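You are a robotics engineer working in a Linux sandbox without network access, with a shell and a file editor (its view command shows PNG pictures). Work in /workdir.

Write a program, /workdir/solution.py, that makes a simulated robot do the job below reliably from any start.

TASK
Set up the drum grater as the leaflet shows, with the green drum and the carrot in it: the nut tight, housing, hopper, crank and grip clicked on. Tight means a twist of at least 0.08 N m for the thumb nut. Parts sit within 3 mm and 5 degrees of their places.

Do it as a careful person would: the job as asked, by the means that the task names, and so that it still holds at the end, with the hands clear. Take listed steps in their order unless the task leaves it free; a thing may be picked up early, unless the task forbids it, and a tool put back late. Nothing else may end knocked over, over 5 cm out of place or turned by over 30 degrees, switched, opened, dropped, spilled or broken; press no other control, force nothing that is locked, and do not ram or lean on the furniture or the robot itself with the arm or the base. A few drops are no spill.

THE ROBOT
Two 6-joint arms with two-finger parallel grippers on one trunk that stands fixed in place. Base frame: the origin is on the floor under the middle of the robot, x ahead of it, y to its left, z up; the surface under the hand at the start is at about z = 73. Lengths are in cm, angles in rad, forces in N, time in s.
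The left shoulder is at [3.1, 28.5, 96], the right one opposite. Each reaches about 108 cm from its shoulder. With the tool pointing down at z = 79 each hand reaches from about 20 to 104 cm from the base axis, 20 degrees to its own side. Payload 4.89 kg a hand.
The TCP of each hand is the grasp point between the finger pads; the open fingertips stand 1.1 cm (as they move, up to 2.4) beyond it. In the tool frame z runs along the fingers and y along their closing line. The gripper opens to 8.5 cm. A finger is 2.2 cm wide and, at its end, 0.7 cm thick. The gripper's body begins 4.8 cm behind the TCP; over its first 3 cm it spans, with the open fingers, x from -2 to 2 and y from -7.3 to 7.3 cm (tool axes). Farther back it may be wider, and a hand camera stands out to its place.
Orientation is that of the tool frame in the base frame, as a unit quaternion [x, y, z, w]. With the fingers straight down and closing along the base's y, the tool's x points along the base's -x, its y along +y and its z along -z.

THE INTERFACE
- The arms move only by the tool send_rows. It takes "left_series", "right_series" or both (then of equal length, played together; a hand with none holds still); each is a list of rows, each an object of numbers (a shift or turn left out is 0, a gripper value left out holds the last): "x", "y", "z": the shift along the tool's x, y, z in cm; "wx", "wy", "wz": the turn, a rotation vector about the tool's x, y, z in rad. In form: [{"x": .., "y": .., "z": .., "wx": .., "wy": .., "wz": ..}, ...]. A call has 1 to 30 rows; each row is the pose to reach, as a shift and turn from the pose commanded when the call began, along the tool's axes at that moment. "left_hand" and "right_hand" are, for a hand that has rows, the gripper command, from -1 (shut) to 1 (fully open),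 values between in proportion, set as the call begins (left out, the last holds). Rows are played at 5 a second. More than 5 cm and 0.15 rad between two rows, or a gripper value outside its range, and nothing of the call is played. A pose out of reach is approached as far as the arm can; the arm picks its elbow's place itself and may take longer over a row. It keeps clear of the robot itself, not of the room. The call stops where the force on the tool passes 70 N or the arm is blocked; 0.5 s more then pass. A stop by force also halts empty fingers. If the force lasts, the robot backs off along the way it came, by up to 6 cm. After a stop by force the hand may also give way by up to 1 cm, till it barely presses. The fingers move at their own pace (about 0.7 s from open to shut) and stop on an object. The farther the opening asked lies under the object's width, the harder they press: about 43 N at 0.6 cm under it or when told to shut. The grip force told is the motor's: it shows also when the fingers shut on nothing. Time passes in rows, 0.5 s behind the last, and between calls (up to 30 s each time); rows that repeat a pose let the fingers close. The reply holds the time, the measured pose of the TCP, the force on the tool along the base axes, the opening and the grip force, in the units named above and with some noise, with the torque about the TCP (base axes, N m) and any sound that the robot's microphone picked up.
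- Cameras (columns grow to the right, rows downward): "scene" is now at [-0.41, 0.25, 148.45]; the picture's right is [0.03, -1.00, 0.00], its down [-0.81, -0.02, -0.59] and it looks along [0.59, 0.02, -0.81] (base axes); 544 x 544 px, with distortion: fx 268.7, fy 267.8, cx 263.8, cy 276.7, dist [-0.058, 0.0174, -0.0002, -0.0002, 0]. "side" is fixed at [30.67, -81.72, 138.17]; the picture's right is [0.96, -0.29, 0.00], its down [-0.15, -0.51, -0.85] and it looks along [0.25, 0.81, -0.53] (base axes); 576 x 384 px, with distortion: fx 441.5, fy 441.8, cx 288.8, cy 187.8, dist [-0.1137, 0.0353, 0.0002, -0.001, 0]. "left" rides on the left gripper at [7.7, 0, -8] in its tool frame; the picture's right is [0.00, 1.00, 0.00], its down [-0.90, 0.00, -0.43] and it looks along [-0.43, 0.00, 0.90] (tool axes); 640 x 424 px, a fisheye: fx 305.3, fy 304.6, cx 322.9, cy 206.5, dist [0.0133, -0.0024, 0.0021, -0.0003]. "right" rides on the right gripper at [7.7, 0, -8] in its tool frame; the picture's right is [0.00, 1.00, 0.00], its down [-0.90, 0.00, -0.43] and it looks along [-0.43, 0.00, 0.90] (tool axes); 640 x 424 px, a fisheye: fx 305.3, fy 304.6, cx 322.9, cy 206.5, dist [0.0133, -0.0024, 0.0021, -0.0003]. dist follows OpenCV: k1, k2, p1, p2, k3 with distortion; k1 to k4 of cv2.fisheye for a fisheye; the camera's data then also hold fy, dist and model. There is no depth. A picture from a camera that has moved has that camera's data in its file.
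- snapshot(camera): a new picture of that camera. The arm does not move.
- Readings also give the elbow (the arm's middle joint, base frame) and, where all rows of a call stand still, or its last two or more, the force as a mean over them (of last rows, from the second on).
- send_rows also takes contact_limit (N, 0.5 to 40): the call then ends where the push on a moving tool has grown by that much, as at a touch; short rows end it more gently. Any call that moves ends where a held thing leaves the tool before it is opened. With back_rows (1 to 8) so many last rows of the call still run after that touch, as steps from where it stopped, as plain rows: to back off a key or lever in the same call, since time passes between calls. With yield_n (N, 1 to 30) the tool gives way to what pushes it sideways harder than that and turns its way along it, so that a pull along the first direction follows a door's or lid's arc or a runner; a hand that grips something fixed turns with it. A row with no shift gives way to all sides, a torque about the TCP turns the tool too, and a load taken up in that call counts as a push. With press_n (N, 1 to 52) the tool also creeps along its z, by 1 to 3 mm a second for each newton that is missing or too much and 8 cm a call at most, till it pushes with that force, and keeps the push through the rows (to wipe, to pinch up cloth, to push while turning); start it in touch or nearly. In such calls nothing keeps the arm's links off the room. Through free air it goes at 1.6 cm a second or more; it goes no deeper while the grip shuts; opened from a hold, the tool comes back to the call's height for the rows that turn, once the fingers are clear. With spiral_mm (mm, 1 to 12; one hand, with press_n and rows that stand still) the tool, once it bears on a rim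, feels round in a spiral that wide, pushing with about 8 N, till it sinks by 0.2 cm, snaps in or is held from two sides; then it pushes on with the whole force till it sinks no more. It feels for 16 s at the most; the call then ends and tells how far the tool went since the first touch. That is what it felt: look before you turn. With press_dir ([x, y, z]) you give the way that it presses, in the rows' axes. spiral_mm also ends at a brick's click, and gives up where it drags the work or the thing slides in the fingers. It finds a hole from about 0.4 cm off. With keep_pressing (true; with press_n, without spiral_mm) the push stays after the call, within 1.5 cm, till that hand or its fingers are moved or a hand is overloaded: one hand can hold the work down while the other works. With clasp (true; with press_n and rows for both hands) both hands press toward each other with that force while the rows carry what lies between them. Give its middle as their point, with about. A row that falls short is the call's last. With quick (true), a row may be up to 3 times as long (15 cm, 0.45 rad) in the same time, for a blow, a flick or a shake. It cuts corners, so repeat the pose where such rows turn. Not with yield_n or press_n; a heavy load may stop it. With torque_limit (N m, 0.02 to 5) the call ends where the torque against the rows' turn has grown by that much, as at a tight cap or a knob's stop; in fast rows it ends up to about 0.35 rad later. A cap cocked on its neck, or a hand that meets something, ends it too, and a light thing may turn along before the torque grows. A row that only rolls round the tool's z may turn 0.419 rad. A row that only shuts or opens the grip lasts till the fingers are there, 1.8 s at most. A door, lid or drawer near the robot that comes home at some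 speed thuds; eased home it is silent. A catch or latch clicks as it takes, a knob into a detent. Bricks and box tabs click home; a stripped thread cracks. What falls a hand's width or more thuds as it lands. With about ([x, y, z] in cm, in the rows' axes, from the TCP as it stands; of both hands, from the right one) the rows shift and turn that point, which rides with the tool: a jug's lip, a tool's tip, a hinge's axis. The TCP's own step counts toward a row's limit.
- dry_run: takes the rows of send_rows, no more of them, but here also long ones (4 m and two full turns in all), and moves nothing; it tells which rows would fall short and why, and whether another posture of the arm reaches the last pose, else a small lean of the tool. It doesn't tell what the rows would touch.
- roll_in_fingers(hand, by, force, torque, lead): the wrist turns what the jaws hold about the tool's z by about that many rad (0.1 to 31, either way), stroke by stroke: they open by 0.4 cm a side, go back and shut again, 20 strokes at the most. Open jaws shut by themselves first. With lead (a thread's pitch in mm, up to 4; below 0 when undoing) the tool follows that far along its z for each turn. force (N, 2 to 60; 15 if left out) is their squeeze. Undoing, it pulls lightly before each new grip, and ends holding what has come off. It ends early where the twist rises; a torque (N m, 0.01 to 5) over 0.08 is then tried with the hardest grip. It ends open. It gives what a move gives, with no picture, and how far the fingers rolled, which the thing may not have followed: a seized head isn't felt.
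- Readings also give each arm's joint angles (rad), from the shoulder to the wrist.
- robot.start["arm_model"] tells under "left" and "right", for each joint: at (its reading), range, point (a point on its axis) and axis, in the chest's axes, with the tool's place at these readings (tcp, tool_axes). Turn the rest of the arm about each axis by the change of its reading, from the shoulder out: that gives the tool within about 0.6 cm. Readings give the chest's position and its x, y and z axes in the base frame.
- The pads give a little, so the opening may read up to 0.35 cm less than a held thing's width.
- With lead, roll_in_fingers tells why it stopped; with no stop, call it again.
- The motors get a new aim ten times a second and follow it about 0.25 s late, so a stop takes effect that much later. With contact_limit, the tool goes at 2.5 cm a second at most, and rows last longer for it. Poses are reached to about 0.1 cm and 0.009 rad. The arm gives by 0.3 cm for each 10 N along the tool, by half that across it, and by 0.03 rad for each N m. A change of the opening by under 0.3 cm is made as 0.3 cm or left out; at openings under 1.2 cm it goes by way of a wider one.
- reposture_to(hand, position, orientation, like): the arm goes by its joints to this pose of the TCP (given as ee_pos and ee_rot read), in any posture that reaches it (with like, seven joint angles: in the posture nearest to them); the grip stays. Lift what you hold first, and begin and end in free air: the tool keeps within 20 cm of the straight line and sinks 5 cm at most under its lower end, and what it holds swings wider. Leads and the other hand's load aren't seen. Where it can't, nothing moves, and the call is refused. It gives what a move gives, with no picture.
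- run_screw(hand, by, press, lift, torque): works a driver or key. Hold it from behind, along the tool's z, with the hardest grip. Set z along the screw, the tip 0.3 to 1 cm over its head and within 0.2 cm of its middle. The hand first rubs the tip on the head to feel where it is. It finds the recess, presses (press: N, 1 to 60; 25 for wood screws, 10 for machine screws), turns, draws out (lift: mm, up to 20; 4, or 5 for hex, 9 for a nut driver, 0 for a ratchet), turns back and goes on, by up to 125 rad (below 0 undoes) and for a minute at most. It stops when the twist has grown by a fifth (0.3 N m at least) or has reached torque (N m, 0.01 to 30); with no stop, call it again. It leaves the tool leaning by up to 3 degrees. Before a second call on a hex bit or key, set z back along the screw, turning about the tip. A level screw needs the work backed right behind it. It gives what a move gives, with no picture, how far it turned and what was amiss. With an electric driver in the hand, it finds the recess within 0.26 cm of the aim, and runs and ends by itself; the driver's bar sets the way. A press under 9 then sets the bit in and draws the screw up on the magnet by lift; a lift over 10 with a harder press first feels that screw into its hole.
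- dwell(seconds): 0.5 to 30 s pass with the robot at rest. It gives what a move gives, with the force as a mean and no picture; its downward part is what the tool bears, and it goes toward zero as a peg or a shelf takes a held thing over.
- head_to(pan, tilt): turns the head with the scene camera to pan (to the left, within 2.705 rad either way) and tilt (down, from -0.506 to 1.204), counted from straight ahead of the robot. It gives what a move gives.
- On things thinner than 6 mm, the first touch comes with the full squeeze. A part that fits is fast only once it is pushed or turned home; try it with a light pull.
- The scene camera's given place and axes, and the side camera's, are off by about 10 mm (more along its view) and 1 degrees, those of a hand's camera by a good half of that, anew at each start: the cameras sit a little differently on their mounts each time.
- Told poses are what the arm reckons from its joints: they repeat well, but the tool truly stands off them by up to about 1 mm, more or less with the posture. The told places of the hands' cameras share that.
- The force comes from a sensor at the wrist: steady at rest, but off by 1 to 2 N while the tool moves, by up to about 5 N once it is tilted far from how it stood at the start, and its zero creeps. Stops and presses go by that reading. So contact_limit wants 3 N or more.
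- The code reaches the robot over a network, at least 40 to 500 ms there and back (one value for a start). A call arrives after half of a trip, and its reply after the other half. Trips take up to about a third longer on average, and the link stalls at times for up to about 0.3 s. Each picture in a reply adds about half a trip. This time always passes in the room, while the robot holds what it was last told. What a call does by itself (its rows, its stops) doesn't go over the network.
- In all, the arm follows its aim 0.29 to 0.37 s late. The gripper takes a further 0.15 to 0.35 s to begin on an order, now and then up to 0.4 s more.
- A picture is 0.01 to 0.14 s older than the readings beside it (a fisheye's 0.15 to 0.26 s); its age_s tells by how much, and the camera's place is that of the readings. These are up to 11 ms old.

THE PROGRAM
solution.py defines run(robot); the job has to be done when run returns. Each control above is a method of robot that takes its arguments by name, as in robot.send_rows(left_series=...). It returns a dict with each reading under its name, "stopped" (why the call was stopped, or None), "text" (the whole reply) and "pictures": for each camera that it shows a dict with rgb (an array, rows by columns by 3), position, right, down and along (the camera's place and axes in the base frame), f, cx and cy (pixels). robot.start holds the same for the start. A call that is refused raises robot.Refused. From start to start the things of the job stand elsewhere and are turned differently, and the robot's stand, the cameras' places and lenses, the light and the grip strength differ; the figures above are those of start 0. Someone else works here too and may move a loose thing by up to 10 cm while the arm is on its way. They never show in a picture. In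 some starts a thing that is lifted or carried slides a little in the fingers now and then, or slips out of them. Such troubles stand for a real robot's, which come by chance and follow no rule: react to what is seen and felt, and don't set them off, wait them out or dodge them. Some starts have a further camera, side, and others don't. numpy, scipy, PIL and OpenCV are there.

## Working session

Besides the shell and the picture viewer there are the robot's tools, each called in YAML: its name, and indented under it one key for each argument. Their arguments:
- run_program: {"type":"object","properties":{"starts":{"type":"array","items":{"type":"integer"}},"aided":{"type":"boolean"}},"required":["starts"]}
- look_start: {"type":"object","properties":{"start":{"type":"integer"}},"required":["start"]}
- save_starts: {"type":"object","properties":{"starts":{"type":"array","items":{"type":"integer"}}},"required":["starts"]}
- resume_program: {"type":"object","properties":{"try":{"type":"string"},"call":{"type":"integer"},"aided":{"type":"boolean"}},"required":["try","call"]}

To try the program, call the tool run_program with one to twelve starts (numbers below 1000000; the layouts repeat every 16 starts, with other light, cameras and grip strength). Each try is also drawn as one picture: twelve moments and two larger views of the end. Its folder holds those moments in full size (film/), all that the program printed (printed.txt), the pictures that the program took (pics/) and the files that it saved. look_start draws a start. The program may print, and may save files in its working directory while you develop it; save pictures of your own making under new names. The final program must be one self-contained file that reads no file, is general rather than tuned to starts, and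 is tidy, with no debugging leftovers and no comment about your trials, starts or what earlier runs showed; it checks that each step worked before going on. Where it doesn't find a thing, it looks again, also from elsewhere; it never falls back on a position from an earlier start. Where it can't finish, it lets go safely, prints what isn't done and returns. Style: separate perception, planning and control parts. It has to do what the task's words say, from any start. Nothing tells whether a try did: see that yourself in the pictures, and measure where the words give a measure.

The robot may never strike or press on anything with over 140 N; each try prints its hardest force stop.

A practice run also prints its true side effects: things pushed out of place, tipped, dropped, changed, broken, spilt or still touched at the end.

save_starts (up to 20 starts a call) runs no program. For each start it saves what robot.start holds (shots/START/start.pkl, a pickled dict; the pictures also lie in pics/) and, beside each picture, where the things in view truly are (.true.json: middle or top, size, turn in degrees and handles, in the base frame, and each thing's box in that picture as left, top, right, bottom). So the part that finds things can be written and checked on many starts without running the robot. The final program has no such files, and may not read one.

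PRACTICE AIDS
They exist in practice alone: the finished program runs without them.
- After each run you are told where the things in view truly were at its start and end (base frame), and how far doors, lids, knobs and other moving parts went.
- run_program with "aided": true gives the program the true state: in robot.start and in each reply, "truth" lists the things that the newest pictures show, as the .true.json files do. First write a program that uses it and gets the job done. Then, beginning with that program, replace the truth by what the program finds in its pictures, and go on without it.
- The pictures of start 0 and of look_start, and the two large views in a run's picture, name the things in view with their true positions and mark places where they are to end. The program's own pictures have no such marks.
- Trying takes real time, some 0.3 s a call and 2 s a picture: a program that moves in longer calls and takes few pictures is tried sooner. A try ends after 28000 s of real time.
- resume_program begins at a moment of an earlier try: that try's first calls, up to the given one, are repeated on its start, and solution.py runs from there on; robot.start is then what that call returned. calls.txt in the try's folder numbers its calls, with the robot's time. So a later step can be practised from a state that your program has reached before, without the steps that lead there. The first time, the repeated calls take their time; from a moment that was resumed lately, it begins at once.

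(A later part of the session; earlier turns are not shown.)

```bash
cd /workdir && ls -la . src dev runs && wc -l src/*
```

```text
.:
total 108
drwxr-xr-x  9 agent agent  4096 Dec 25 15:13 .
drwxr-xr-x 22 root  root   4096 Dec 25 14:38 ..
drwxr-xr-x  2 agent agent  4096 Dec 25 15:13 __pycache__
drwxr-xr-x  2 agent agent  4096 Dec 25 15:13 dev
drwxr-xr-x  2 agent agent  4096 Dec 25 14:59 pics
drwxr-xr-x  7 agent agent  4096 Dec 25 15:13 runs
drwxr-xr-x 18 agent agent  4096 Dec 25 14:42 shots
-rw-r--r--  1 agent agent 64168 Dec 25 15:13 solution.py
drwxr-xr-x  2 agent agent  4096 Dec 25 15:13 src
drwxr-xr-x  3 agent agent  4096 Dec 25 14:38 start0
-rw-r--r--  1 agent agent   498 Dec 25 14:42 tab.py

dev:
total 84
drwxr-xr-x 2 agent agent 4096 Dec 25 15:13 .
drwxr-xr-x 9 agent agent 4096 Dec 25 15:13 ..
-rw-r--r-- 1 agent agent 1509 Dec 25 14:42 base0.py
-rw-r--r-- 1 agent agent 1661 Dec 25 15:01 base1.py
-rwxr-xr-x 1 agent agent  179 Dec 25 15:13 build.sh
-rw-r--r-- 1 agent agent 1202 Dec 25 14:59 lib.py
-rw-r--r-- 1 agent agent 1221 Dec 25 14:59 m1.py
-rw-r--r-- 1 agent agent  822 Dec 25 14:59 m2.py
-rw-r--r-- 1 agent agent 1241 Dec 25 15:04 m3.py
-rw-r--r-- 1 agent agent 1879 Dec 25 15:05 m4.py
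-rw-r--r-- 1 agent agent 5022 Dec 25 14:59 measure.pkl
-rw-r--r-- 1 agent agent 3775 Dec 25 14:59 measure.py
-rw-r--r-- 1 agent agent 5059 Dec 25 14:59 measure2.pkl
-rw-r--r-- 1 agent agent 5059 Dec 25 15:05 measure3.pkl
-rw-r--r-- 1 agent agent  691 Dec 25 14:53 mont.py
-rw-r--r-- 1 agent agent  698 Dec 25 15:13 run_survey.py
-rw-r--r-- 1 agent agent 3391 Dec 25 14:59 shapes_param.py
-rw-r--r-- 1 agent agent 1431 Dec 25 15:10 t1.py

runs:
total 28
drwxr-xr-x 7 agent agent 4096 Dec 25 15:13 .
drwxr-xr-x 9 agent agent 4096 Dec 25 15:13 ..
drwxr-xr-x 4 agent agent 4096 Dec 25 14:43 002_start1
drwxr-xr-x 4 agent agent 4096 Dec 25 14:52 003_start1
drwxr-xr-x 4 agent agent 4096 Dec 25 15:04 004_start1
drwxr-xr-x 4 agent agent 4096 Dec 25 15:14 005_start0
drwxr-xr-x 4 agent agent 4096 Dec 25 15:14 005_start5

src:
total 88
drwxr-xr-x 2 agent agent  4096 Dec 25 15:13 .
drwxr-xr-x 9 agent agent  4096 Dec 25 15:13 ..
-rw-r--r-- 1 agent agent  2076 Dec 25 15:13 00_head.py
-rw-r--r-- 1 agent agent  7442 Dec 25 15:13 10_solid.py
-rw-r--r-- 1 agent agent  6159 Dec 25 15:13 12_parts.py
-rw-r--r-- 1 agent agent  8896 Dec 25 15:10 20_view.py
-rw-r--r-- 1 agent agent 10658 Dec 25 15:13 24_fit.py
-rw-r--r-- 1 agent agent  3960 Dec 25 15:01 40_kin.py
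-rw-r--r-- 1 agent agent 10094 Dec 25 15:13 42_world.py
-rw-r--r-- 1 agent agent  6157 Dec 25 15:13 44_grasp.py
-rw-r--r-- 1 agent agent  4283 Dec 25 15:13 60_control.py
-rw-r--r-- 1 agent agent  3745 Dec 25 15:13 70_survey.py
   78 src/00_head.py
  141 src/10_solid.py
  121 src/12_parts.py
  171 src/20_view.py
  216 src/24_fit.py
   72 src/40_kin.py
  208 src/42_world.py
  117 src/44_grasp.py
   94 src/60_control.py
   78 src/70_survey.py
 1296 total
```

```bash
cd /workdir && cat src/00_head.py src/10_solid.py src/12_parts.py
```

```text
"""Sets up the drum grater as its leaflet shows.

Parts of the program:
  shapes      the forms of the parts and of the gripper
  perception  finds the parts in the cameras' pictures by their edges and colours
  planning    arm kinematics, clearances, grasps and paths
  control     moves, grasps and force-guided insertions
  job         the leaflet's steps, each checked before the next

Lengths are in cm, angles in rad, forces in N. A pose is a 4x4 matrix.
"""
import functools
import itertools

import cv2
import numpy as np
from scipy.spatial import cKDTree
from scipy.spatial.transform import Rotation

X, Y, Z = np.eye(3)
DEG = np.pi / 180


def unit(v):
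    v = np.asarray(v, float)
    return v / max(np.linalg.norm(v), 1e-12)


def pose(rotation=None, position=(0, 0, 0)):
    T = np.eye(4)
    if rotation is not None:
        T[:3, :3] = rotation
    T[:3, 3] = position
    return T


def shift(x, y=None, z=None):
    return pose(None, x if y is None else (x, y, z))


def turn(vector, about=(0, 0, 0)):
    """The turn by a rotation vector about a point."""
    R = cv2.Rodrigues(np.asarray(vector, float))[0]
    return pose(R, np.asarray(about, float) - R @ about)


def inverse(T):
    return pose(T[:3, :3].T, -T[:3, :3].T @ T[:3, 3])


def carry(T, points):
    return points @ T[:3, :3].T + T[:3, 3]


def rotation_vector(T):
    return Rotation.from_matrix(T[:3, :3]).as_rotvec()


def axes(z, x):
    """The rotation with this z axis whose x axis lies nearest to x."""
    z = unit(z)
    x = unit(x - z * np.dot(x, z))
    return np.column_stack([x, np.cross(z, x), z])


def angle_between(a, b):
    return float(np.arccos(np.clip(np.dot(unit(a), unit(b)), -1, 1)))


def swing(a, b):
    """The rotation vector of the least turn that takes direction a to direction b."""
    return unit(np.cross(a, b)) * angle_between(a, b)


def apart(A, B):
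    """The distance and the angle between two poses."""
    cosine = (np.sum(A[:3, :3] * B[:3, :3]) - 1) / 2
    return float(np.linalg.norm(A[:3, 3] - B[:3, 3])), float(np.arccos(np.clip(cosine, -1, 1)))


# ---------------------------------------------------------------- shapes

class Solid:
    """A turned or four-sided body, given by its outline around its own z axis.

    The outline lists (radius, z) or (half x, half y, z), anticlockwise: outward along the
    bottom, up the outside, and inward along the top."""

    def __init__(self, outline, colour, at=None, sides=32):
        rows = np.array(outline, float)
        if rows.shape[1] == 2:
            a = np.arange(sides) * 2 * np.pi / sides
            ring = np.column_stack([np.cos(a), np.sin(a)]) * (1 + (np.pi / sides) ** 2 / 3)
            rows = rows[:, [0, 0, 1]]
        else:
            ring = np.array([[1, -1], [1, 1], [-1, 1], [-1, -1]], float)
        corners = np.zeros((len(rows), len(ring), 3))
        corners[..., :2] = rows[:, None, :2] * ring
        corners[..., 2] = rows[:, None, 2]
        self.corners = corners if at is None else carry(at, corners)
        self.closed = np.array_equal(rows[0], rows[-1])
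        self.colour = colour
        ahead = np.roll(self.corners, -1, axis=1)
        self.quads = np.stack([self.corners[:-1], ahead[:-1], ahead[1:], self.corners[1:]], axis=2)
        normals = np.cross(self.quads[:, :, 2] - self.quads[:, :, 0], self.quads[:, :, 3] - self.quads[:, :, 1])
        self.normals = normals / np.linalg.norm(normals, axis=2, keepdims=True)

    def edges(self):
        """Both ends of every edge and the normals of the two faces that meet in it."""
        quads, normals = self.quads, self.normals
        first = 0 if self.closed else 1
        below = np.roll(normals, 1, axis=0)
        around = np.stack([quads[:, :, 0], quads[:, :, 1], normals, below], axis=2)[first:]
        upward = np.stack([quads[:, :, 0], quads[:, :, 3], normals, np.roll(normals, 1, axis=1)], axis=2)
        upward = upward[np.linalg.norm(upward[:, :, 2] - upward[:, :, 3], axis=2) > 1e-6]
        return np.concatenate([around.reshape(-1, 4, 3), upward])


def skin_points(quads, spacing):
    """Points all over some four-cornered faces, about a spacing apart."""
    points = []
    for a, b, c, d in quads:
        u, v = (np.linspace(0, 1, 2 + int(max(np.linalg.norm(p), np.linalg.norm(q)) / spacing))[:, None]
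                for p, q in ((b - a, c - d), (d - a, c - b)))
        points.append(((a + u * (b - a)) * (1 - v[:, None]) + (d + u * (c - d)) * v[:, None]).reshape(-1, 3))
    points = np.concatenate(points)
    return points[np.unique(np.round(points / spacing), axis=0, return_index=True)[1]]


class Shape:
    """Solids joined into one part, with points along its edges and over its surface."""

    def __init__(self, solids, spacing=0.3, folds=1):
        self.folds = folds
        quads = np.concatenate([s.quads.reshape(-1, 4, 3) for s in solids])
        normals = np.concatenate([s.normals.reshape(-1, 3) for s in solids])
        colours = np.concatenate([np.full(s.normals[..., 0].size, s.colour) for s in solids])
        self.quads, self.quad_normals = quads, normals
        self.corners = np.unique(quads.reshape(-1, 3).round(3), axis=0)
        self.centre = (self.corners.min(0) + self.corners.max(0)) / 2
        self.radius = float(np.linalg.norm(self.corners - self.centre, axis=1).max())
        self._sample_edges(np.concatenate([s.edges() for s in solids]), spacing)
        self._sample_faces(quads, normals, colours)
        self.skin = skin_points(quads, max(0.35, spacing))
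        self._sketches = {}

    def _sample_edges(self, edges, spacing):
        lengths = np.linalg.norm(edges[:, 1] - edges[:, 0], axis=1)
        counts = np.maximum(1, np.round(lengths / spacing)).astype(int)
        index = np.repeat(np.arange(len(edges)), counts)
        share = (np.concatenate([np.arange(n) for n in counts]) + 0.5) / counts[index]
        edges = edges[index]
        self.edge_points = edges[:, 0] + share[:, None] * (edges[:, 1] - edges[:, 0])
        self.edge_ways = (edges[:, 1] - edges[:, 0]) / np.maximum(lengths[index, None], 1e-9)
        self.edge_faces = edges[:, 2:]
        self.edge_lengths = lengths[index] / counts[index] / spacing
        self.edge_sharp = np.sum(edges[:, 2] * edges[:, 3], axis=1) < np.cos(40 * DEG)

    def _sample_faces(self, quads, normals, colours, count=400):
        area = np.linalg.norm(np.cross(quads[:, 2] - quads[:, 0], quads[:, 3] - quads[:, 1]), axis=1)
        random = np.random.default_rng(0)
        index = random.choice(len(quads), count, p=area / area.sum())
        u, v = random.uniform(0.1, 0.9, (2, count, 1))
        q = quads[index]
        self.face_points = (q[:, 0] * (1 - u) + q[:, 1] * u) * (1 - v) + (q[:, 3] * (1 - u) + q[:, 2] * u) * v
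        self.face_normals, self.face_colours = normals[index], colours[index]

    def hides(self, eye, points, margin=0.12):
        """Which points lie behind this shape as seen from the eye, all in the shape's frame."""
        quads = (self.quads - eye).astype(np.float32)
        depth = np.sum(quads[:, 0] * self.quad_normals, axis=1)
        quads, normals, depth = quads[depth < 0], self.quad_normals[depth < 0], depth[depth < 0]
        rays = points - eye
        far = np.linalg.norm(rays, axis=1)
        rays = (rays / far[:, None]).astype(np.float32)
        walls = np.cross(quads, np.roll(quads, -1, axis=1))
        walls /= np.maximum(np.linalg.norm(walls, axis=2, keepdims=True), 1e-9)
        inside = (rays @ walls.transpose(1, 2, 0)).max(axis=0) < 1e-6
        ray, quad = np.nonzero(inside)
        slope = np.sum(rays[ray] * normals[quad], axis=1)
        before = (slope * far[ray] - depth[quad] < -0.01) & (slope * (far[ray] - margin) < depth[quad])
        hidden = np.zeros(len(points), bool)
        hidden[ray[before]] = True
        return hidden

    def seen_edges(self, eye):
        """The edge points that show from the eye, and how much each of them counts."""
        facing = np.einsum('ijk,ik->ij', self.edge_faces, eye - self.edge_points) > 0
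        outline = facing[:, 0] != facing[:, 1]
        index = np.nonzero(outline | (self.edge_sharp & facing[:, 0]))[0]
        index = index[~self.hides(eye, self.edge_points[index])]
        return index, np.where(outline[index], 1.0, 0.5) * self.edge_lengths[index]

    def seen_faces(self, eye):
        rays = eye - self.face_points
        facing = np.sum(self.face_normals * rays, axis=1) > 0.25 * np.linalg.norm(rays, axis=1)
        index = np.nonzero(facing)[0]
        return index[~self.hides(eye, self.face_points[index])]

    def sketch(self, direction):
        """A fixed number of edge points and of coloured face points that show from one of DIRECTIONS."""
        if direction not in self._sketches:
            eye = self.centre + DIRECTIONS[direction] * max(22, 3 * self.radius)
            edges, weights = self.seen_edges(eye)
            edges = edges[np.searchsorted(np.cumsum(weights), (np.arange(56) + 0.5) / 56 * weights.sum())]
            faces = self.seen_faces(eye)
            coloured = faces[self.face_colours[faces] != ANY]
            self._sketches[direction] = edges, np.resize(coloured if len(coloured) else faces, 20)
        return self._sketches[direction]


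def sphere(count):
    """Directions spread evenly over all sides."""
    z = 1 - (2 * np.arange(count) + 1) / count
    a = np.arange(count) * np.pi * (3 - np.sqrt(5))
    return np.column_stack([np.sqrt(1 - z * z) * np.cos(a), np.sqrt(1 - z * z) * np.sin(a), z])


DIRECTIONS = sphere(300)


RED, GREEN, YELLOW, ORANGE, BLACK, WOOD, PALE, ANY = range(8)


def block(a, b, bottom, top, colour, at=None):
    return Solid([(0, 0, bottom), (a, b, bottom), (a, b, top), (0, 0, top)], colour, at)


def sleeve(inner, outer, bottom, top, colour, at=None):
    return Solid([(*inner, bottom), (*outer, bottom), (*outer, top), (*inner, top), (*inner, bottom)], colour, at)


def drum_shape(colour):
    return Shape([
        sleeve((2.41,), (2.88,), 0, 1.2, colour),
        Solid([(0, 8.1), (2.5, 8.1), (2.5, 1.2), (2.59, 1.2), (2.59, 8.18), (0, 8.18)], ANY),
        Solid([(0, 8.18), (2.56, 8.18), (2.53, 8.7), (2.38, 8.8), (0.73, 8.8), (0.73, 10.6), (0, 10.6)], colour),
        block(0.5, 0.5, 10.6, 11.66, colour),
        Solid([(0, 11.66), (0.37, 11.66), (0.37, 12.68), (0.25, 12.8), (0, 12.8)], ANY, sides=16)], 0.25, 4)


def stand_shape():
    arc = np.linspace(0, np.pi / 2, 4)
    plate = ([(0, 0, 0.23)] + [(8.48 + 0.47 * np.sin(a), 4.99 + 0.47 * np.sin(a), 0.7 - 0.47 * np.cos(a)) for a in arc]
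             + [(8.48 + 0.47 * np.cos(a), 4.99 + 0.47 * np.cos(a), 1.15 + 0.47 * np.sin(a)) for a in arc] + [(0, 0, 1.62)])
    return Shape([
        Solid(plate, RED, shift(-4.48, 0, 0)),
        sleeve((3.3,), (3.65,), 1.62, 1.95, RED, shift(-7.48, 0, 0)),
        block(1.39, 1.29, 1.62, 6.97, RED),
        Solid([(0, 0, 6.97), (1.2, 0.79, 6.97), (1.2, 0.79, 8.58), (1.02, 0.61, 8.9), (0, 0, 8.9)], ANY)], 0.4)


ROUND = 24   # a turned part looks the same after any turn; this many of them are tried
SHAPES = {
    'stand': stand_shape(),
    'bowl': Shape([Solid([(0, 0), (3.09, 0), (3.67, 1.9), (4.5, 4.0), (4.22, 4.0), (2.79, 0.42), (0, 0.42)],
                         PALE, sides=48)], 0.4, ROUND),
    'housing': Shape([
        Solid([(2.7, -4.0), (3.02, -4.0), (3.02, 4.47), (1.24, 4.47), (1.24, 3.65), (2.7, 3.65), (2.7, -4.0)],
              RED, pose(axes(X, Y))),
        sleeve((1.7, 1.7), (1.98, 1.98), 2.15, 8.24, RED),
        sleeve((1.4, 0.98), (1.83, 1.4), -5.22, -2.7, RED, shift(0.48, 0, 0))], 0.3),
    'drum': drum_shape(GREEN),
    'spare drum': drum_shape(YELLOW),
    'bush': Shape([Solid([(0.79, 0), (1.15, 0), (1.15, 0.82), (1.59, 0.82), (1.59, 1.59), (0.79, 1.59), (0.79, 0)],
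                         PALE)], 0.2, ROUND),
    'crank': Shape([
        sleeve((0.55, 0.55), (0.98, 0.98), 0, 1.19, PALE),
        block(3.1, 0.49, 0, 0.7, PALE, shift(4.08, 0, 0)),
        Solid([(0, 0.7), (0.37, 0.7), (0.37, 2.58), (0.25, 2.78), (0, 2.78)], PALE, shift(6.4, 0, 0), 16)], 0.2),
    'nut': Shape([Solid([(0, 1.2), (0.4, 1.2), (0.4, 0), (1.36, 0), (1.42, 0.22), (1.42, 0.93), (1.3, 1.56),
                         (0, 1.75)], RED)], 0.2, ROUND),
    'grip': Shape([Solid([(0, 2.2), (0.45, 2.2), (0.54, 0), (0.83, 0), (1.03, 0.3), (1.02, 1.8), (1.1, 2.88),
                          (0.69, 3.52), (0, 3.52)], BLACK)], 0.2, ROUND),
    'hopper': Shape([Solid([(2.14, 2.14, 0), (2.34, 2.34, 0), (2.34, 2.34, 1.3), (2.9, 2.9, 3.57), (2.64, 2.64, 3.57),
                            (1.74, 1.74, 1.2), (2.14, 2.14, 1.2), (2.14, 2.14, 0)], PALE)], 0.3, 4),
    'carrot': Shape([Solid([(0, 0), (1.36, 0), (1.41, 0.3), (1.44, 3.3), (1.36, 3.58), (0, 3.58)], ORANGE)], 0.25, ROUND),
    'pusher': Shape([
        block(1.59, 1.59, 0, 6.1, WOOD),
        Solid([(0, 6.1), (0.8, 6.1), (0.8, 6.4), (1.25, 6.8), (1.31, 7.2), (1.32, 7.7), (1.18, 8.1), (0.76, 8.36),
               (0, 8.43)], WOOD, sides=24)], 0.3, 4),
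    'drum rack': Shape([block(3.0, 0.45, 0, 2.5, WOOD, shift(0, y, 0)) for y in (2.7, 6.8)]),
    'crank rack': Shape([block(4.2, 0.4, 0, 0.8, WOOD, shift(3.1, 0, 0))]),
    'pot': Shape([Solid([(0, 0), (12.3, 0), (12.3, 14), (15.6, 14), (15.6, 18), (12.3, 20), (3, 24.5), (0, 24.5)], ANY)], 1.5),
    'leaflet': Shape([block(21, 16.3, -0.1, 0.1, ANY, turn(X * 54 * DEG) @ shift(0, 16.3, 0))], 1.0),
}

# The directions in a part that can point upward while it lies at rest, the usual ones first.
RESTS = {
    'stand': [Z], 'leaflet': [Z],
    'bowl': [Z, -Z],
    'housing': [unit([0, 1, -0.123]), unit([0, -1, -0.123]), X, -X, Z, -Z],
    'drum': [X, unit([1, 1, 0]), Z], 'spare drum': [X, Z],
    'bush': [Z, -Z, X],
    'crank': [Z, unit([-0.08, 1, 0]), unit([-0.08, -1, 0]), unit([0.27, 0, -1])],
    'nut': [Z, -Z, X],
    'grip': [unit([1, 0, 0.03]), Z, -Z],
    'hopper': [Z, -Z, unit([1, 0, 0.155])],
    'carrot': [Z, X, -Z],
    'pusher': [Z, X],
}
RESTING_ON = {'drum': 1.1, 'spare drum': 1.1, 'crank': 0.8}   # how far their racks hold them off the board

BOARD_MIDDLE, BOARD_HALF, BOARD_THICK = np.array([-5.0, -4.5]), np.array([43.0, 18.0]), 1.2   # in the stand's frame
WIDEST = 8.5


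def fingertip(gap):
    """How far the fingertips stand beyond the TCP at this opening."""
    return float(np.sqrt(5.715 ** 2 - (gap / 2 - 0.49) ** 2) - 3.27)


@functools.lru_cache(maxsize=None)
def gripper_boxes(gap):
    """The gripper at an opening, as boxes (pose, half sizes) in the tool frame; the pads come first."""
    half, tip = gap / 2, fingertip(gap)

    def box(x, y, z):
        return shift(np.mean([x, y, z], axis=1)), np.ptp([x, y, z], axis=1) / 2

    def link(width, thick, a, b):
        a, b = np.array([0, *a]), np.array([0, *b])
        return pose(axes(b - a, X), (a + b) / 2), np.array([width, thick, np.linalg.norm(b - a) / 2 + 0.6 * thick])

    knee = (5.4 + 0.31 * half, -5.8 - 0.56 * half)
    finger = [box((-1.1, 1.1), (half, half + 0.75), (tip - 3.8, tip)),
              box((-0.95, 0.95), (half + 0.7, half + 1.35), (tip - 3.8, tip - 0.5)),
              link(1.95, 0.65, (1.27, -7.5), (half + 0.8, tip - 4.3)),
              link(1.4, 0.85, knee, (half + 2.3, tip - 4.5))]
    mirror = turn(Z * np.pi)
    return [b for T, size in finger for b in ((T, size), (mirror @ T, size))] + [
        box((-1.5, 1.5), (-2.3, 2.3), (-7.5, -4.7)),
        box((-1.9, 1.9), (-7.3, 7.3), (-9.7, -7.2)),
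        box((-3.4, 3.4), (-3.4, 3.4), (-14, -9.7)),
        box((-5.7, -3), (-1.7, 1.7), (-11.6, -7.9)),
        box((3.5, 7), (-1, 1), (-12.4, -10)),
        box((6.3, 9.9), (-1.9, 1.9), (-11.4, -8))]


BOX_CORNERS = np.array(list(itertools.product((-1, 1), repeat=3)), float)
```

```bash
cd /workdir && cat src/20_view.py src/24_fit.py
```

```text
# ---------------------------------------------------------------- perception

MOUNT = pose(axes([-0.4295, 0, 0.9031], Y), [7.695, 0, -7.93])   # a hand's camera in its tool frame


class Mount:
    """Where a camera truly sits, relative to the place that is told for it."""

    def __init__(self):
        self.error = np.eye(4)


class View:
    """One picture, with the geometry of its camera."""

    def __init__(self, picture, mount, gap=None):
        self.rgb = np.asarray(picture['rgb'], np.uint8)
        self.told = pose(axes(picture['along'], np.asarray(picture['right'], float)), picture['position'])
        self.mount = mount
        self.focal = np.array([picture['f'], picture.get('fy', picture['f'])], float)
        self.middle = np.array([picture['cx'], picture['cy']], float)
        self.dist = np.concatenate([np.ravel(picture.get('dist', [])), np.zeros(5)])
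        self.fisheye = picture.get('model') == 'fisheye'
        self.smooth = cv2.GaussianBlur(self.rgb.astype(np.float32), (0, 0), 0.7)
        self.usable = np.zeros(self.rgb.shape[:2], np.uint8)
        self.usable[3:-3, 3:-3] = 1
        self.white = np.ones(3, np.float32) * np.percentile(self.smooth.mean(axis=2), 75)
        self._edge_maps, self._colour_maps = {}, None
        if gap is not None:
            self._mask_gripper(gap)

    def _mask_gripper(self, gap):
        rows, columns = np.indices(self.usable.shape)
        covered = (np.hypot(columns - self.middle[0], rows - self.middle[1]) > 1.06 * self.focal[0]).astype(np.uint8)
        lattice = np.array(list(itertools.product((-1, 0, 1), repeat=3)), float)
        to_camera = inverse(MOUNT @ self.mount.error)
        for T, size in gripper_boxes(gap)[:9]:
            outline = cv2.convexHull(np.round(self.pixels(carry(to_camera @ T, lattice * size))).astype(np.int32))
            cv2.fillConvexPoly(covered, outline, 1)
        self.usable[cv2.dilate(covered, np.ones((5, 5), np.uint8)) > 0] = 0

    @property
    def camera(self):
        return self.told @ self.mount.error

    @property
    def tool(self):
        return self.told @ inverse(MOUNT)

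    def pixels(self, local):
        """Where points given in the camera's frame show; those behind it fall far outside."""
        k = self.dist
        depth = np.maximum(local[..., 2:], 1e-3)
        flat = local[..., :2] / depth
        r2 = np.minimum(np.sum(flat * flat, axis=-1, keepdims=True), 1e6 if self.fisheye else 3.0)
        if self.fisheye:
            r = np.sqrt(r2) + 1e-9
            a = np.arctan(r)
            a2 = a * a
            flat = flat * (a / r * (1 + a2 * (k[0] + a2 * (k[1] + a2 * (k[2] + a2 * k[3])))))
        else:
            flat = flat * (1 + r2 * (k[0] + r2 * (k[1] + r2 * k[4])))
        return flat * self.focal + self.middle

    def project(self, points):
        return self.pixels(carry(inverse(self.camera), points))

    def shows(self, pixels):
        height, width = self.usable.shape
        columns = np.clip(np.round(pixels[..., 0]), 0, width - 1).astype(int)
        rows = np.clip(np.round(pixels[..., 1]), 0, height - 1).astype(int)
        return self.usable[rows, columns] > 0

    def steps(self, pixels, normals, reach):
        """How strongly the colour changes along each normal, in half-pixel steps."""
        offsets = np.arange(-reach - 0.5, reach + 0.75, 0.5)
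        along = normals[:, ::-1] * [1, -1]
        lines = pixels[:, None] + offsets[None, :, None] * normals[:, None]
        profile = 0
        for side in (-1.2, 0, 1.2):
            where = (lines + side * along[:, None]).astype(np.float32)
            profile = profile + cv2.remap(self.smooth, where, None, cv2.INTER_LINEAR, borderMode=cv2.BORDER_REPLICATE)
        return offsets[1:-1], np.linalg.norm(profile[:, 2:] - profile[:, :-2], axis=2) / 3

    def balance(self, points):
        """Takes the colour of the grey board, seen at these points, for white."""
        pixels = self.project(points)
        pixels = np.round(pixels[self.shows(pixels)]).astype(int)
        colours = self.smooth[pixels[:, 1], pixels[:, 0]]
        colours = colours[(np.ptp(colours, axis=1) < 0.35 * colours.max(axis=1)) & (colours.max(axis=1) > 50)]
        if len(colours) >= 12:
            self.white, self._colour_maps = np.median(colours, axis=0), None

    def colour_maps(self):
        """For each colour of the parts, how well each pixel has it (0 to 1)."""
        if self._colour_maps is None:
            hue, saturation, value = cv2.split(cv2.cvtColor((self.smooth / self.white).astype(np.float32), cv2.COLOR_RGB2HSV))
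            hue = (hue + 60) % 360 - 60

            def band(x, *corners):
                return np.interp(x, corners, (0, 1, 1, 0)).astype(np.float32)

            lit = band(value, 0.08, 0.16, 9, 10)
            self._colour_maps = np.stack([
                band(hue, -25, -15, 9, 15) * band(saturation, 0.25, 0.42, 2, 3) * lit,
                band(hue, 75, 95, 165, 185) * band(saturation, 0.15, 0.3, 2, 3) * lit,
                band(hue, 33, 40, 60, 70) * band(saturation, 0.5, 0.65, 2, 3) * lit,
                band(hue, 8, 14, 36, 44) * band(saturation, 0.55, 0.7, 2, 3) * lit,
                band(value, -2, -1, 0.42, 0.62) * band(saturation * value, -2, -1, 0.09, 0.16),
                band(hue, 12, 20, 42, 52) * band(saturation, 0.2, 0.32, 0.7, 0.82) * lit,
                band(saturation, -2, -1, 0.22, 0.34) * band(value, 0.25, 0.42, 9, 10),
                np.ones_like(hue)])
        return self._colour_maps

    def edge_maps(self, spread):
        """For eight directions, how clearly an edge of that direction runs within some pixels."""
        if spread not in self._edge_maps:
            image = cv2.GaussianBlur(self.smooth, (0, 0), 0.6)
            gx, gy = (cv2.Sobel(image, cv2.CV_32F, *order, scale=1 / 8) for order in ((1, 0), (0, 1)))
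            xx, xy, yy = (cv2.GaussianBlur(np.sum(a * b, axis=2), (0, 0), 0.7) for a, b in ((gx, gx), (gx, gy), (gy, gy)))
            energy = xx + yy
            window = np.ones((2 * spread + 1,) * 2, np.uint8)
            maps = []
            for a in np.arange(8) * np.pi / 8:
                aligned = np.maximum(0, -((xx - yy) * np.cos(2 * a) + 2 * xy * np.sin(2 * a)) / (energy + 1e-6))
                found = cv2.dilate((aligned ** 2 * energy / (energy + 6.0 ** 2) * self.usable).astype(np.float32), window)
                found = cv2.blur(found, (spread | 1,) * 2)
                clutter = cv2.blur(found, (8 * spread + 9,) * 2)
                maps.append(np.where(self.usable > 0, np.clip(found - 0.6 * clutter, 0, 1), 0.2))
            self._edge_maps[spread] = (np.stack(maps) * 255).astype(np.uint8)
        return self._edge_maps[spread]


class Trace:
    """The edges of a shape at a pose in one view, and the picture's edges near them."""

    def __init__(self, shape, T, view, reach, blockers=()):
        camera = view.camera
        self.index, self.weights = shape.seen_edges(carry(inverse(T), camera[:3, 3]))
        self.points = carry(T, shape.edge_points[self.index])
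        keep = view.shows(view.project(self.points))
        for other, where in blockers:
            back = inverse(where)
            keep[keep] = ~other.hides(carry(back, camera[:3, 3]), carry(back, self.points[keep]))
        self.share = self.weights[keep].sum() / max(self.weights.sum(), 1e-9)
        self.index, self.weights, self.points = self.index[keep], self.weights[keep], self.points[keep]
        self.local = carry(inverse(camera), self.points)
        self.pixels = view.pixels(self.local)
        motion = np.stack([view.pixels(self.local + 1e-3 * d) - self.pixels for d in (X, Y, Z)], axis=2) / 1e-3
        ways = shape.edge_ways[self.index] @ (camera[:3, :3].T @ T[:3, :3]).T
        tangents = np.einsum('ijk,ik->ij', motion, ways)
        size = np.linalg.norm(tangents, axis=1) + 1e-9
        self.normals = tangents[:, ::-1] * [1, -1] / size[:, None]
        self.weights = self.weights * np.minimum(1, size / np.linalg.norm(motion[:, 0], axis=1))
        self.slopes = np.einsum('ij,ijk->ik', self.normals, motion)
        self.gaps = self.strength = np.zeros((len(self.index), 1))
        if len(self.index):
            offsets, steps = view.steps(self.pixels, self.normals, reach)
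            before, here, after = steps[:, :-2], steps[:, 1:-1], steps[:, 2:]
            peak = (here >= before) & (here > after)
            self.gaps = offsets[1:-1] + 0.25 * (after - before) / np.maximum(2 * here - before - after, 1e-6) * peak
            self.strength = peak * here ** 2 / (here ** 2 + 8.0 ** 2)

    def match(self, blur):
        """For each point the distance to its likeliest edge in pixels, and how well that fits."""
        fit = self.strength * np.exp(-0.5 * (self.gaps / blur) ** 2)
        best = fit.argmax(axis=1)
        rows = np.arange(len(fit))
        return self.gaps[rows, best], fit[rows, best]


def stiffness(shifts, turns, R=np.eye(3)):
    """The weight of a pose that is known within these spreads along and about the axes of R."""
    W = np.zeros((6, 6))
    W[:3, :3] = R @ np.diag(np.ones(3) / np.square(shifts)) @ R.T
    W[3:, 3:] = R @ np.diag(np.ones(3) / np.square(turns)) @ R.T
    return W


LOOSE = stiffness(3.0, 1.0)
COARSE, FINE = (5, 4, 3, 2.5, 2, 1.5, 1.2, 1, 1), (2.5, 2, 1.5, 1.2, 1, 1)


def offset(T, goal, point):
    """The shift of a point of the part, and the turn, that take pose T to the goal."""
    return np.concatenate([carry(goal, point) - carry(T, point), rotation_vector(goal @ inverse(T))])


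def refine(shape, T, views, blurs=COARSE, prior=LOOSE, blockers=(), expected=None, calibrate=False, pivot=None):
    """Moves a pose until the shape's edges lie on the edges in the views.

    The prior draws it to the expected pose. With calibrate, the cameras' mounts are fitted too."""
    expected = T if expected is None else expected
    pivot = shape.centre if pivot is None else pivot
    mounts = list({id(v.mount): v.mount for v in views}.values()) if calibrate else []
    size = 6 + 6 * len(mounts)
    for blur in blurs:
        centre = carry(T, pivot)
        H, g = np.zeros((size, size)), np.zeros(size)
        H[:6, :6], g[:6] = prior + stiffness(1.0, 0.3), prior @ offset(T, expected, pivot)
        for i, mount in enumerate(mounts):
            at = slice(6 + 6 * i, 12 + 6 * i)
            H[at, at] = stiffness(0.5, 0.01)
            g[at] = H[at, at] @ offset(mount.error, np.eye(4), np.zeros(3))
        for view in views:
            trace = Trace(shape, T, view, int(2.5 * blur + 1), blockers)
            gaps, fit = trace.match(blur)
            slopes = trace.slopes @ view.camera[:3, :3].T
            J = np.zeros((len(gaps), size))
            J[:, :6] = np.hstack([slopes, np.cross(trace.points - centre, slopes)])
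            if calibrate:
                first = 6 + 6 * mounts.index(view.mount)
                J[:, first:first + 6] = -np.hstack([trace.slopes, np.cross(trace.local, trace.slopes)])
            weights = trace.weights * fit / (2.5 * blur) ** 2
            H += J.T @ (J * weights[:, None])
            g += J.T @ (weights * gaps)
        step = np.linalg.solve(H, g)
        T = shift(step[:3]) @ turn(step[3:6], centre) @ T
        for i, mount in enumerate(mounts):
            mount.error = mount.error @ shift(step[6 + 6 * i:9 + 6 * i]) @ turn(step[9 + 6 * i:12 + 6 * i])
    return T


def quality(shape, T, views, blockers=()):
    """How well the views bear a pose out, from 0 to about 0.8; a true one gets 0.45 or more."""
    total, count = 0.0, 0.0
    for view in views:
        trace = Trace(shape, T, view, 3, blockers)
        if trace.share < 0.12:
            continue
        edges = np.average(trace.match(1.0)[1], weights=trace.weights + 1e-9)
        eye = view.camera[:3, 3]
        faces = shape.seen_faces(carry(inverse(T), eye))
        points = carry(T, shape.face_points[faces])
        keep = view.shows(view.project(points))
        for blocker, where in blockers:
            keep[keep] = ~blocker.hides(carry(inverse(where), eye), carry(inverse(where), points[keep]))
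        columns, rows = np.round(view.project(points[keep])).astype(int).T
        colours = shape.face_colours[faces[keep]]
        agree = view.colour_maps()[colours, rows, columns][colours != ANY]
        colour = (agree.sum() + 2) / (len(agree) + 2)
        total += trace.share * edges * min(1.0, colour / 0.8)
        count += trace.share
    return total / max(count, min(0.3 * len(views), 0.8), 1e-9)


def best_views(views, point, count):
    """The nearest views that show a point."""
    seen = [v for v in views if v.shows(v.project(point + 1.5 * np.array([X, -X, Y, -Y, 0 * X]))).sum() >= 3]
    return sorted(seen, key=lambda v: np.linalg.norm(v.camera[:3, 3] - point))[:count]


def search(shape, views, rotations, middles, offsets, step):
    """Scores for the shape in each rotation, with its middle at that one of middles plus each offset."""
    scores = np.zeros((len(rotations), len(offsets)), np.float32)
    middle = middles.mean(axis=0)
    for view in views:
        eye = view.camera[:3, 3]
        towards = np.einsum('kji,kj->ki', rotations, eye - middles)
        sketches = [shape.sketch(d) for d in (towards @ DIRECTIONS.T).argmax(axis=1)]
        edges, faces = (np.array(column) for column in zip(*sketches))

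        def seen_at(points):
            return view.project((points - shape.centre) @ rotations.transpose(0, 2, 1) + middles[:, None])

        height, width = view.usable.shape
        moves = np.round(view.project(middle + offsets) - view.project(middle)).astype(np.int32)

        def gather(maps, layers, pixels):
            pixels = np.round(np.clip(pixels, 0, [width - 1, height - 1])).astype(np.int32)
            starts = (layers.astype(np.int32) * height + pixels[..., 1]) * width + pixels[..., 0]
            total = np.zeros(scores.shape, np.float32)
            for column in starts.T:
                total += maps.take(column[:, None] + (moves[:, 1] * width + moves[:, 0]), mode='clip')
            return total / starts.shape[1]

        pixels = seen_at(shape.edge_points[edges])
        ways = seen_at(shape.edge_points[edges] + 0.01 * shape.edge_ways[edges]) - pixels
        bins = np.round(np.arctan2(ways[..., 1], ways[..., 0]) / (np.pi / 8)).astype(int) % 8
        spread = 0.5 * step * view.focal[0] / np.linalg.norm(eye - middle)
        maps = view.edge_maps(min((1, 2, 4, 7), key=lambda s: abs(s - spread)))
        colour = gather(view.colour_maps(), shape.face_colours[faces], seen_at(shape.face_points[faces]))
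        scores += gather(maps, bins, pixels) / 255 * np.minimum(1, 0.1 + colour)
    return scores / len(views)


def grid_step(shape):
    return float(np.clip(0.13 * shape.radius, 0.35, 1.5))


def attitudes(name, anyhow=False):
    """The rotations in which a part may lie: at rest with any heading, or propped up anyhow."""
    shape = SHAPES[name]
    fine = min(1.3 * grid_step(shape) / shape.radius, 20 * DEG)
    ups = RESTS[name]
    if anyhow:
        ups = sphere(int(4 * np.pi / (1.3 * fine) ** 2))
        if shape.folds == ROUND:
            ups = [np.array([np.sin(a), 0, np.cos(a)]) for a in np.linspace(0, np.pi, int(np.pi / fine) + 1)]
        elif shape.folds > 1:
            ups = ups[np.abs(np.arctan2(ups[:, 1], ups[:, 0])) <= np.pi / shape.folds]
    rotations = []
    for up in ups:
        sweep = 2 * np.pi / (shape.folds if abs(up[2]) > 0.999 else 1)
        level = turn(swing(up, Z) if up[2] > -0.999 else X * np.pi)[:3, :3]
        rotations += [turn(Z * a)[:3, :3] @ level for a in np.arange(0, sweep, fine * (1.3 if anyhow else 1))]
    return np.array(rotations)


def alike(name, A, B, distance, angle):
    """Whether two poses put a part in the same place, apart from turns that leave it looking the same."""
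    shape = SHAPES[name]
    if np.linalg.norm(carry(A, shape.centre) - carry(B, shape.centre)) > distance:
        return False
    return apart(A, nearest_twin(name, B, A))[1] < angle


def nearest_twin(name, T, like):
    """Of the poses that look like T, the one that is turned least from another pose."""
    folds = SHAPES[name].folds
    R = T[:3, :3].T @ like[:3, :3]
    angle = np.arctan2(R[1, 0] - R[0, 1], R[0, 0] + R[1, 1])
    return T @ turn(Z * (angle if folds == ROUND else np.round(angle * folds / (2 * np.pi)) * 2 * np.pi / folds))


def candidates(name, views, spots, tile, levels, anyhow=False, count=6):
    """The likeliest poses of a part on square tiles around the spots; levels gives the ground at a spot."""
    shape, rotations = SHAPES[name], attitudes(name, anyhow)
    step = grid_step(shape)
    line = np.arange(-tile / 2, tile / 2, step) + step / 2
    offsets = np.array([(x, y, 0) for x in line for y in line])
    rise = -((shape.corners - shape.centre) @ rotations[:, 2].T).min(axis=0)
    colour = shape.face_colours.min()
    found = []
    for spot in spots:
        heights = levels(spot)
        near = best_views(views, np.array([*spot, heights[0] + np.median(rise)]), 3)
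        if not near or not all(worth_searching(v, colour, np.array([*spot, heights[0] + 1]), tile + shape.radius) for v in near[:1]):
            continue
        for height in heights + [heights[0] + RESTING_ON[name]] * (name in RESTING_ON) if name in RESTING_ON else heights:
            middles = np.column_stack([np.tile(spot, (len(rise), 1)), height + rise])
            scores = search(shape, near, rotations, middles, offsets, step)
            for k in np.argsort(-scores.max(axis=1))[:4]:
                middle = middles[k] + offsets[scores[k].argmax()]
                found.append((scores[k].max(), pose(rotations[k], middle - rotations[k] @ shape.centre)))
    kept = []
    for _, T in sorted(found, key=lambda f: -f[0])[:30 * count]:
        if len(kept) < count and not any(alike(name, T, K, 1.0 + step, 28 * DEG) for K in kept):
            kept.append(T)
    return kept


def worth_searching(view, colour, point, size):
    """Whether anything of this colour shows around a point."""
    column, row = view.project(point)
    reach = 0.7 * size * view.focal[0] / np.linalg.norm(view.camera[:3, 3] - point)
    patch = view.colour_maps()[colour, max(0, int(row - reach)):max(0, int(row + reach)) + 1,
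                               max(0, int(column - reach)):max(0, int(column + reach)) + 1]
    return patch.sum() > 12


def settle(name, guesses, views, blockers=(), prior=LOOSE):
    """Refines each guess; gives (quality, pose), the best first."""
    shape, results = SHAPES[name], []
    for T in guesses:
        near = best_views(views, carry(T, shape.centre), 4)
        around = in_the_way(blockers, near, carry(T, shape.centre), shape.radius)
        T = refine(shape, T, near, COARSE, prior, around)
        results.append((quality(shape, T, near, around), T))
    return sorted(results, key=lambda r: -r[0])


def in_the_way(blockers, views, point, radius):
    """The blockers that come near a line of sight to a point."""
    def near(shape, T, eye):
        centre = carry(T, shape.centre)
        share = np.clip((centre - eye) @ (point - eye) / np.sum((point - eye) ** 2), 0, 1)
        return np.linalg.norm(eye + share * (point - eye) - centre) < shape.radius + radius

    return [(shape, T) for shape, T in blockers if any(near(shape, T, v.camera[:3, 3]) for v in views)]


def board_points(stand):
    grid = np.array(list(itertools.product(np.linspace(-0.95, 0.95, 30), np.linspace(-0.9, 0.9, 14), (0,))))
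    return carry(stand, grid * [*BOARD_HALF, 0] + [*BOARD_MIDDLE, 0])
```

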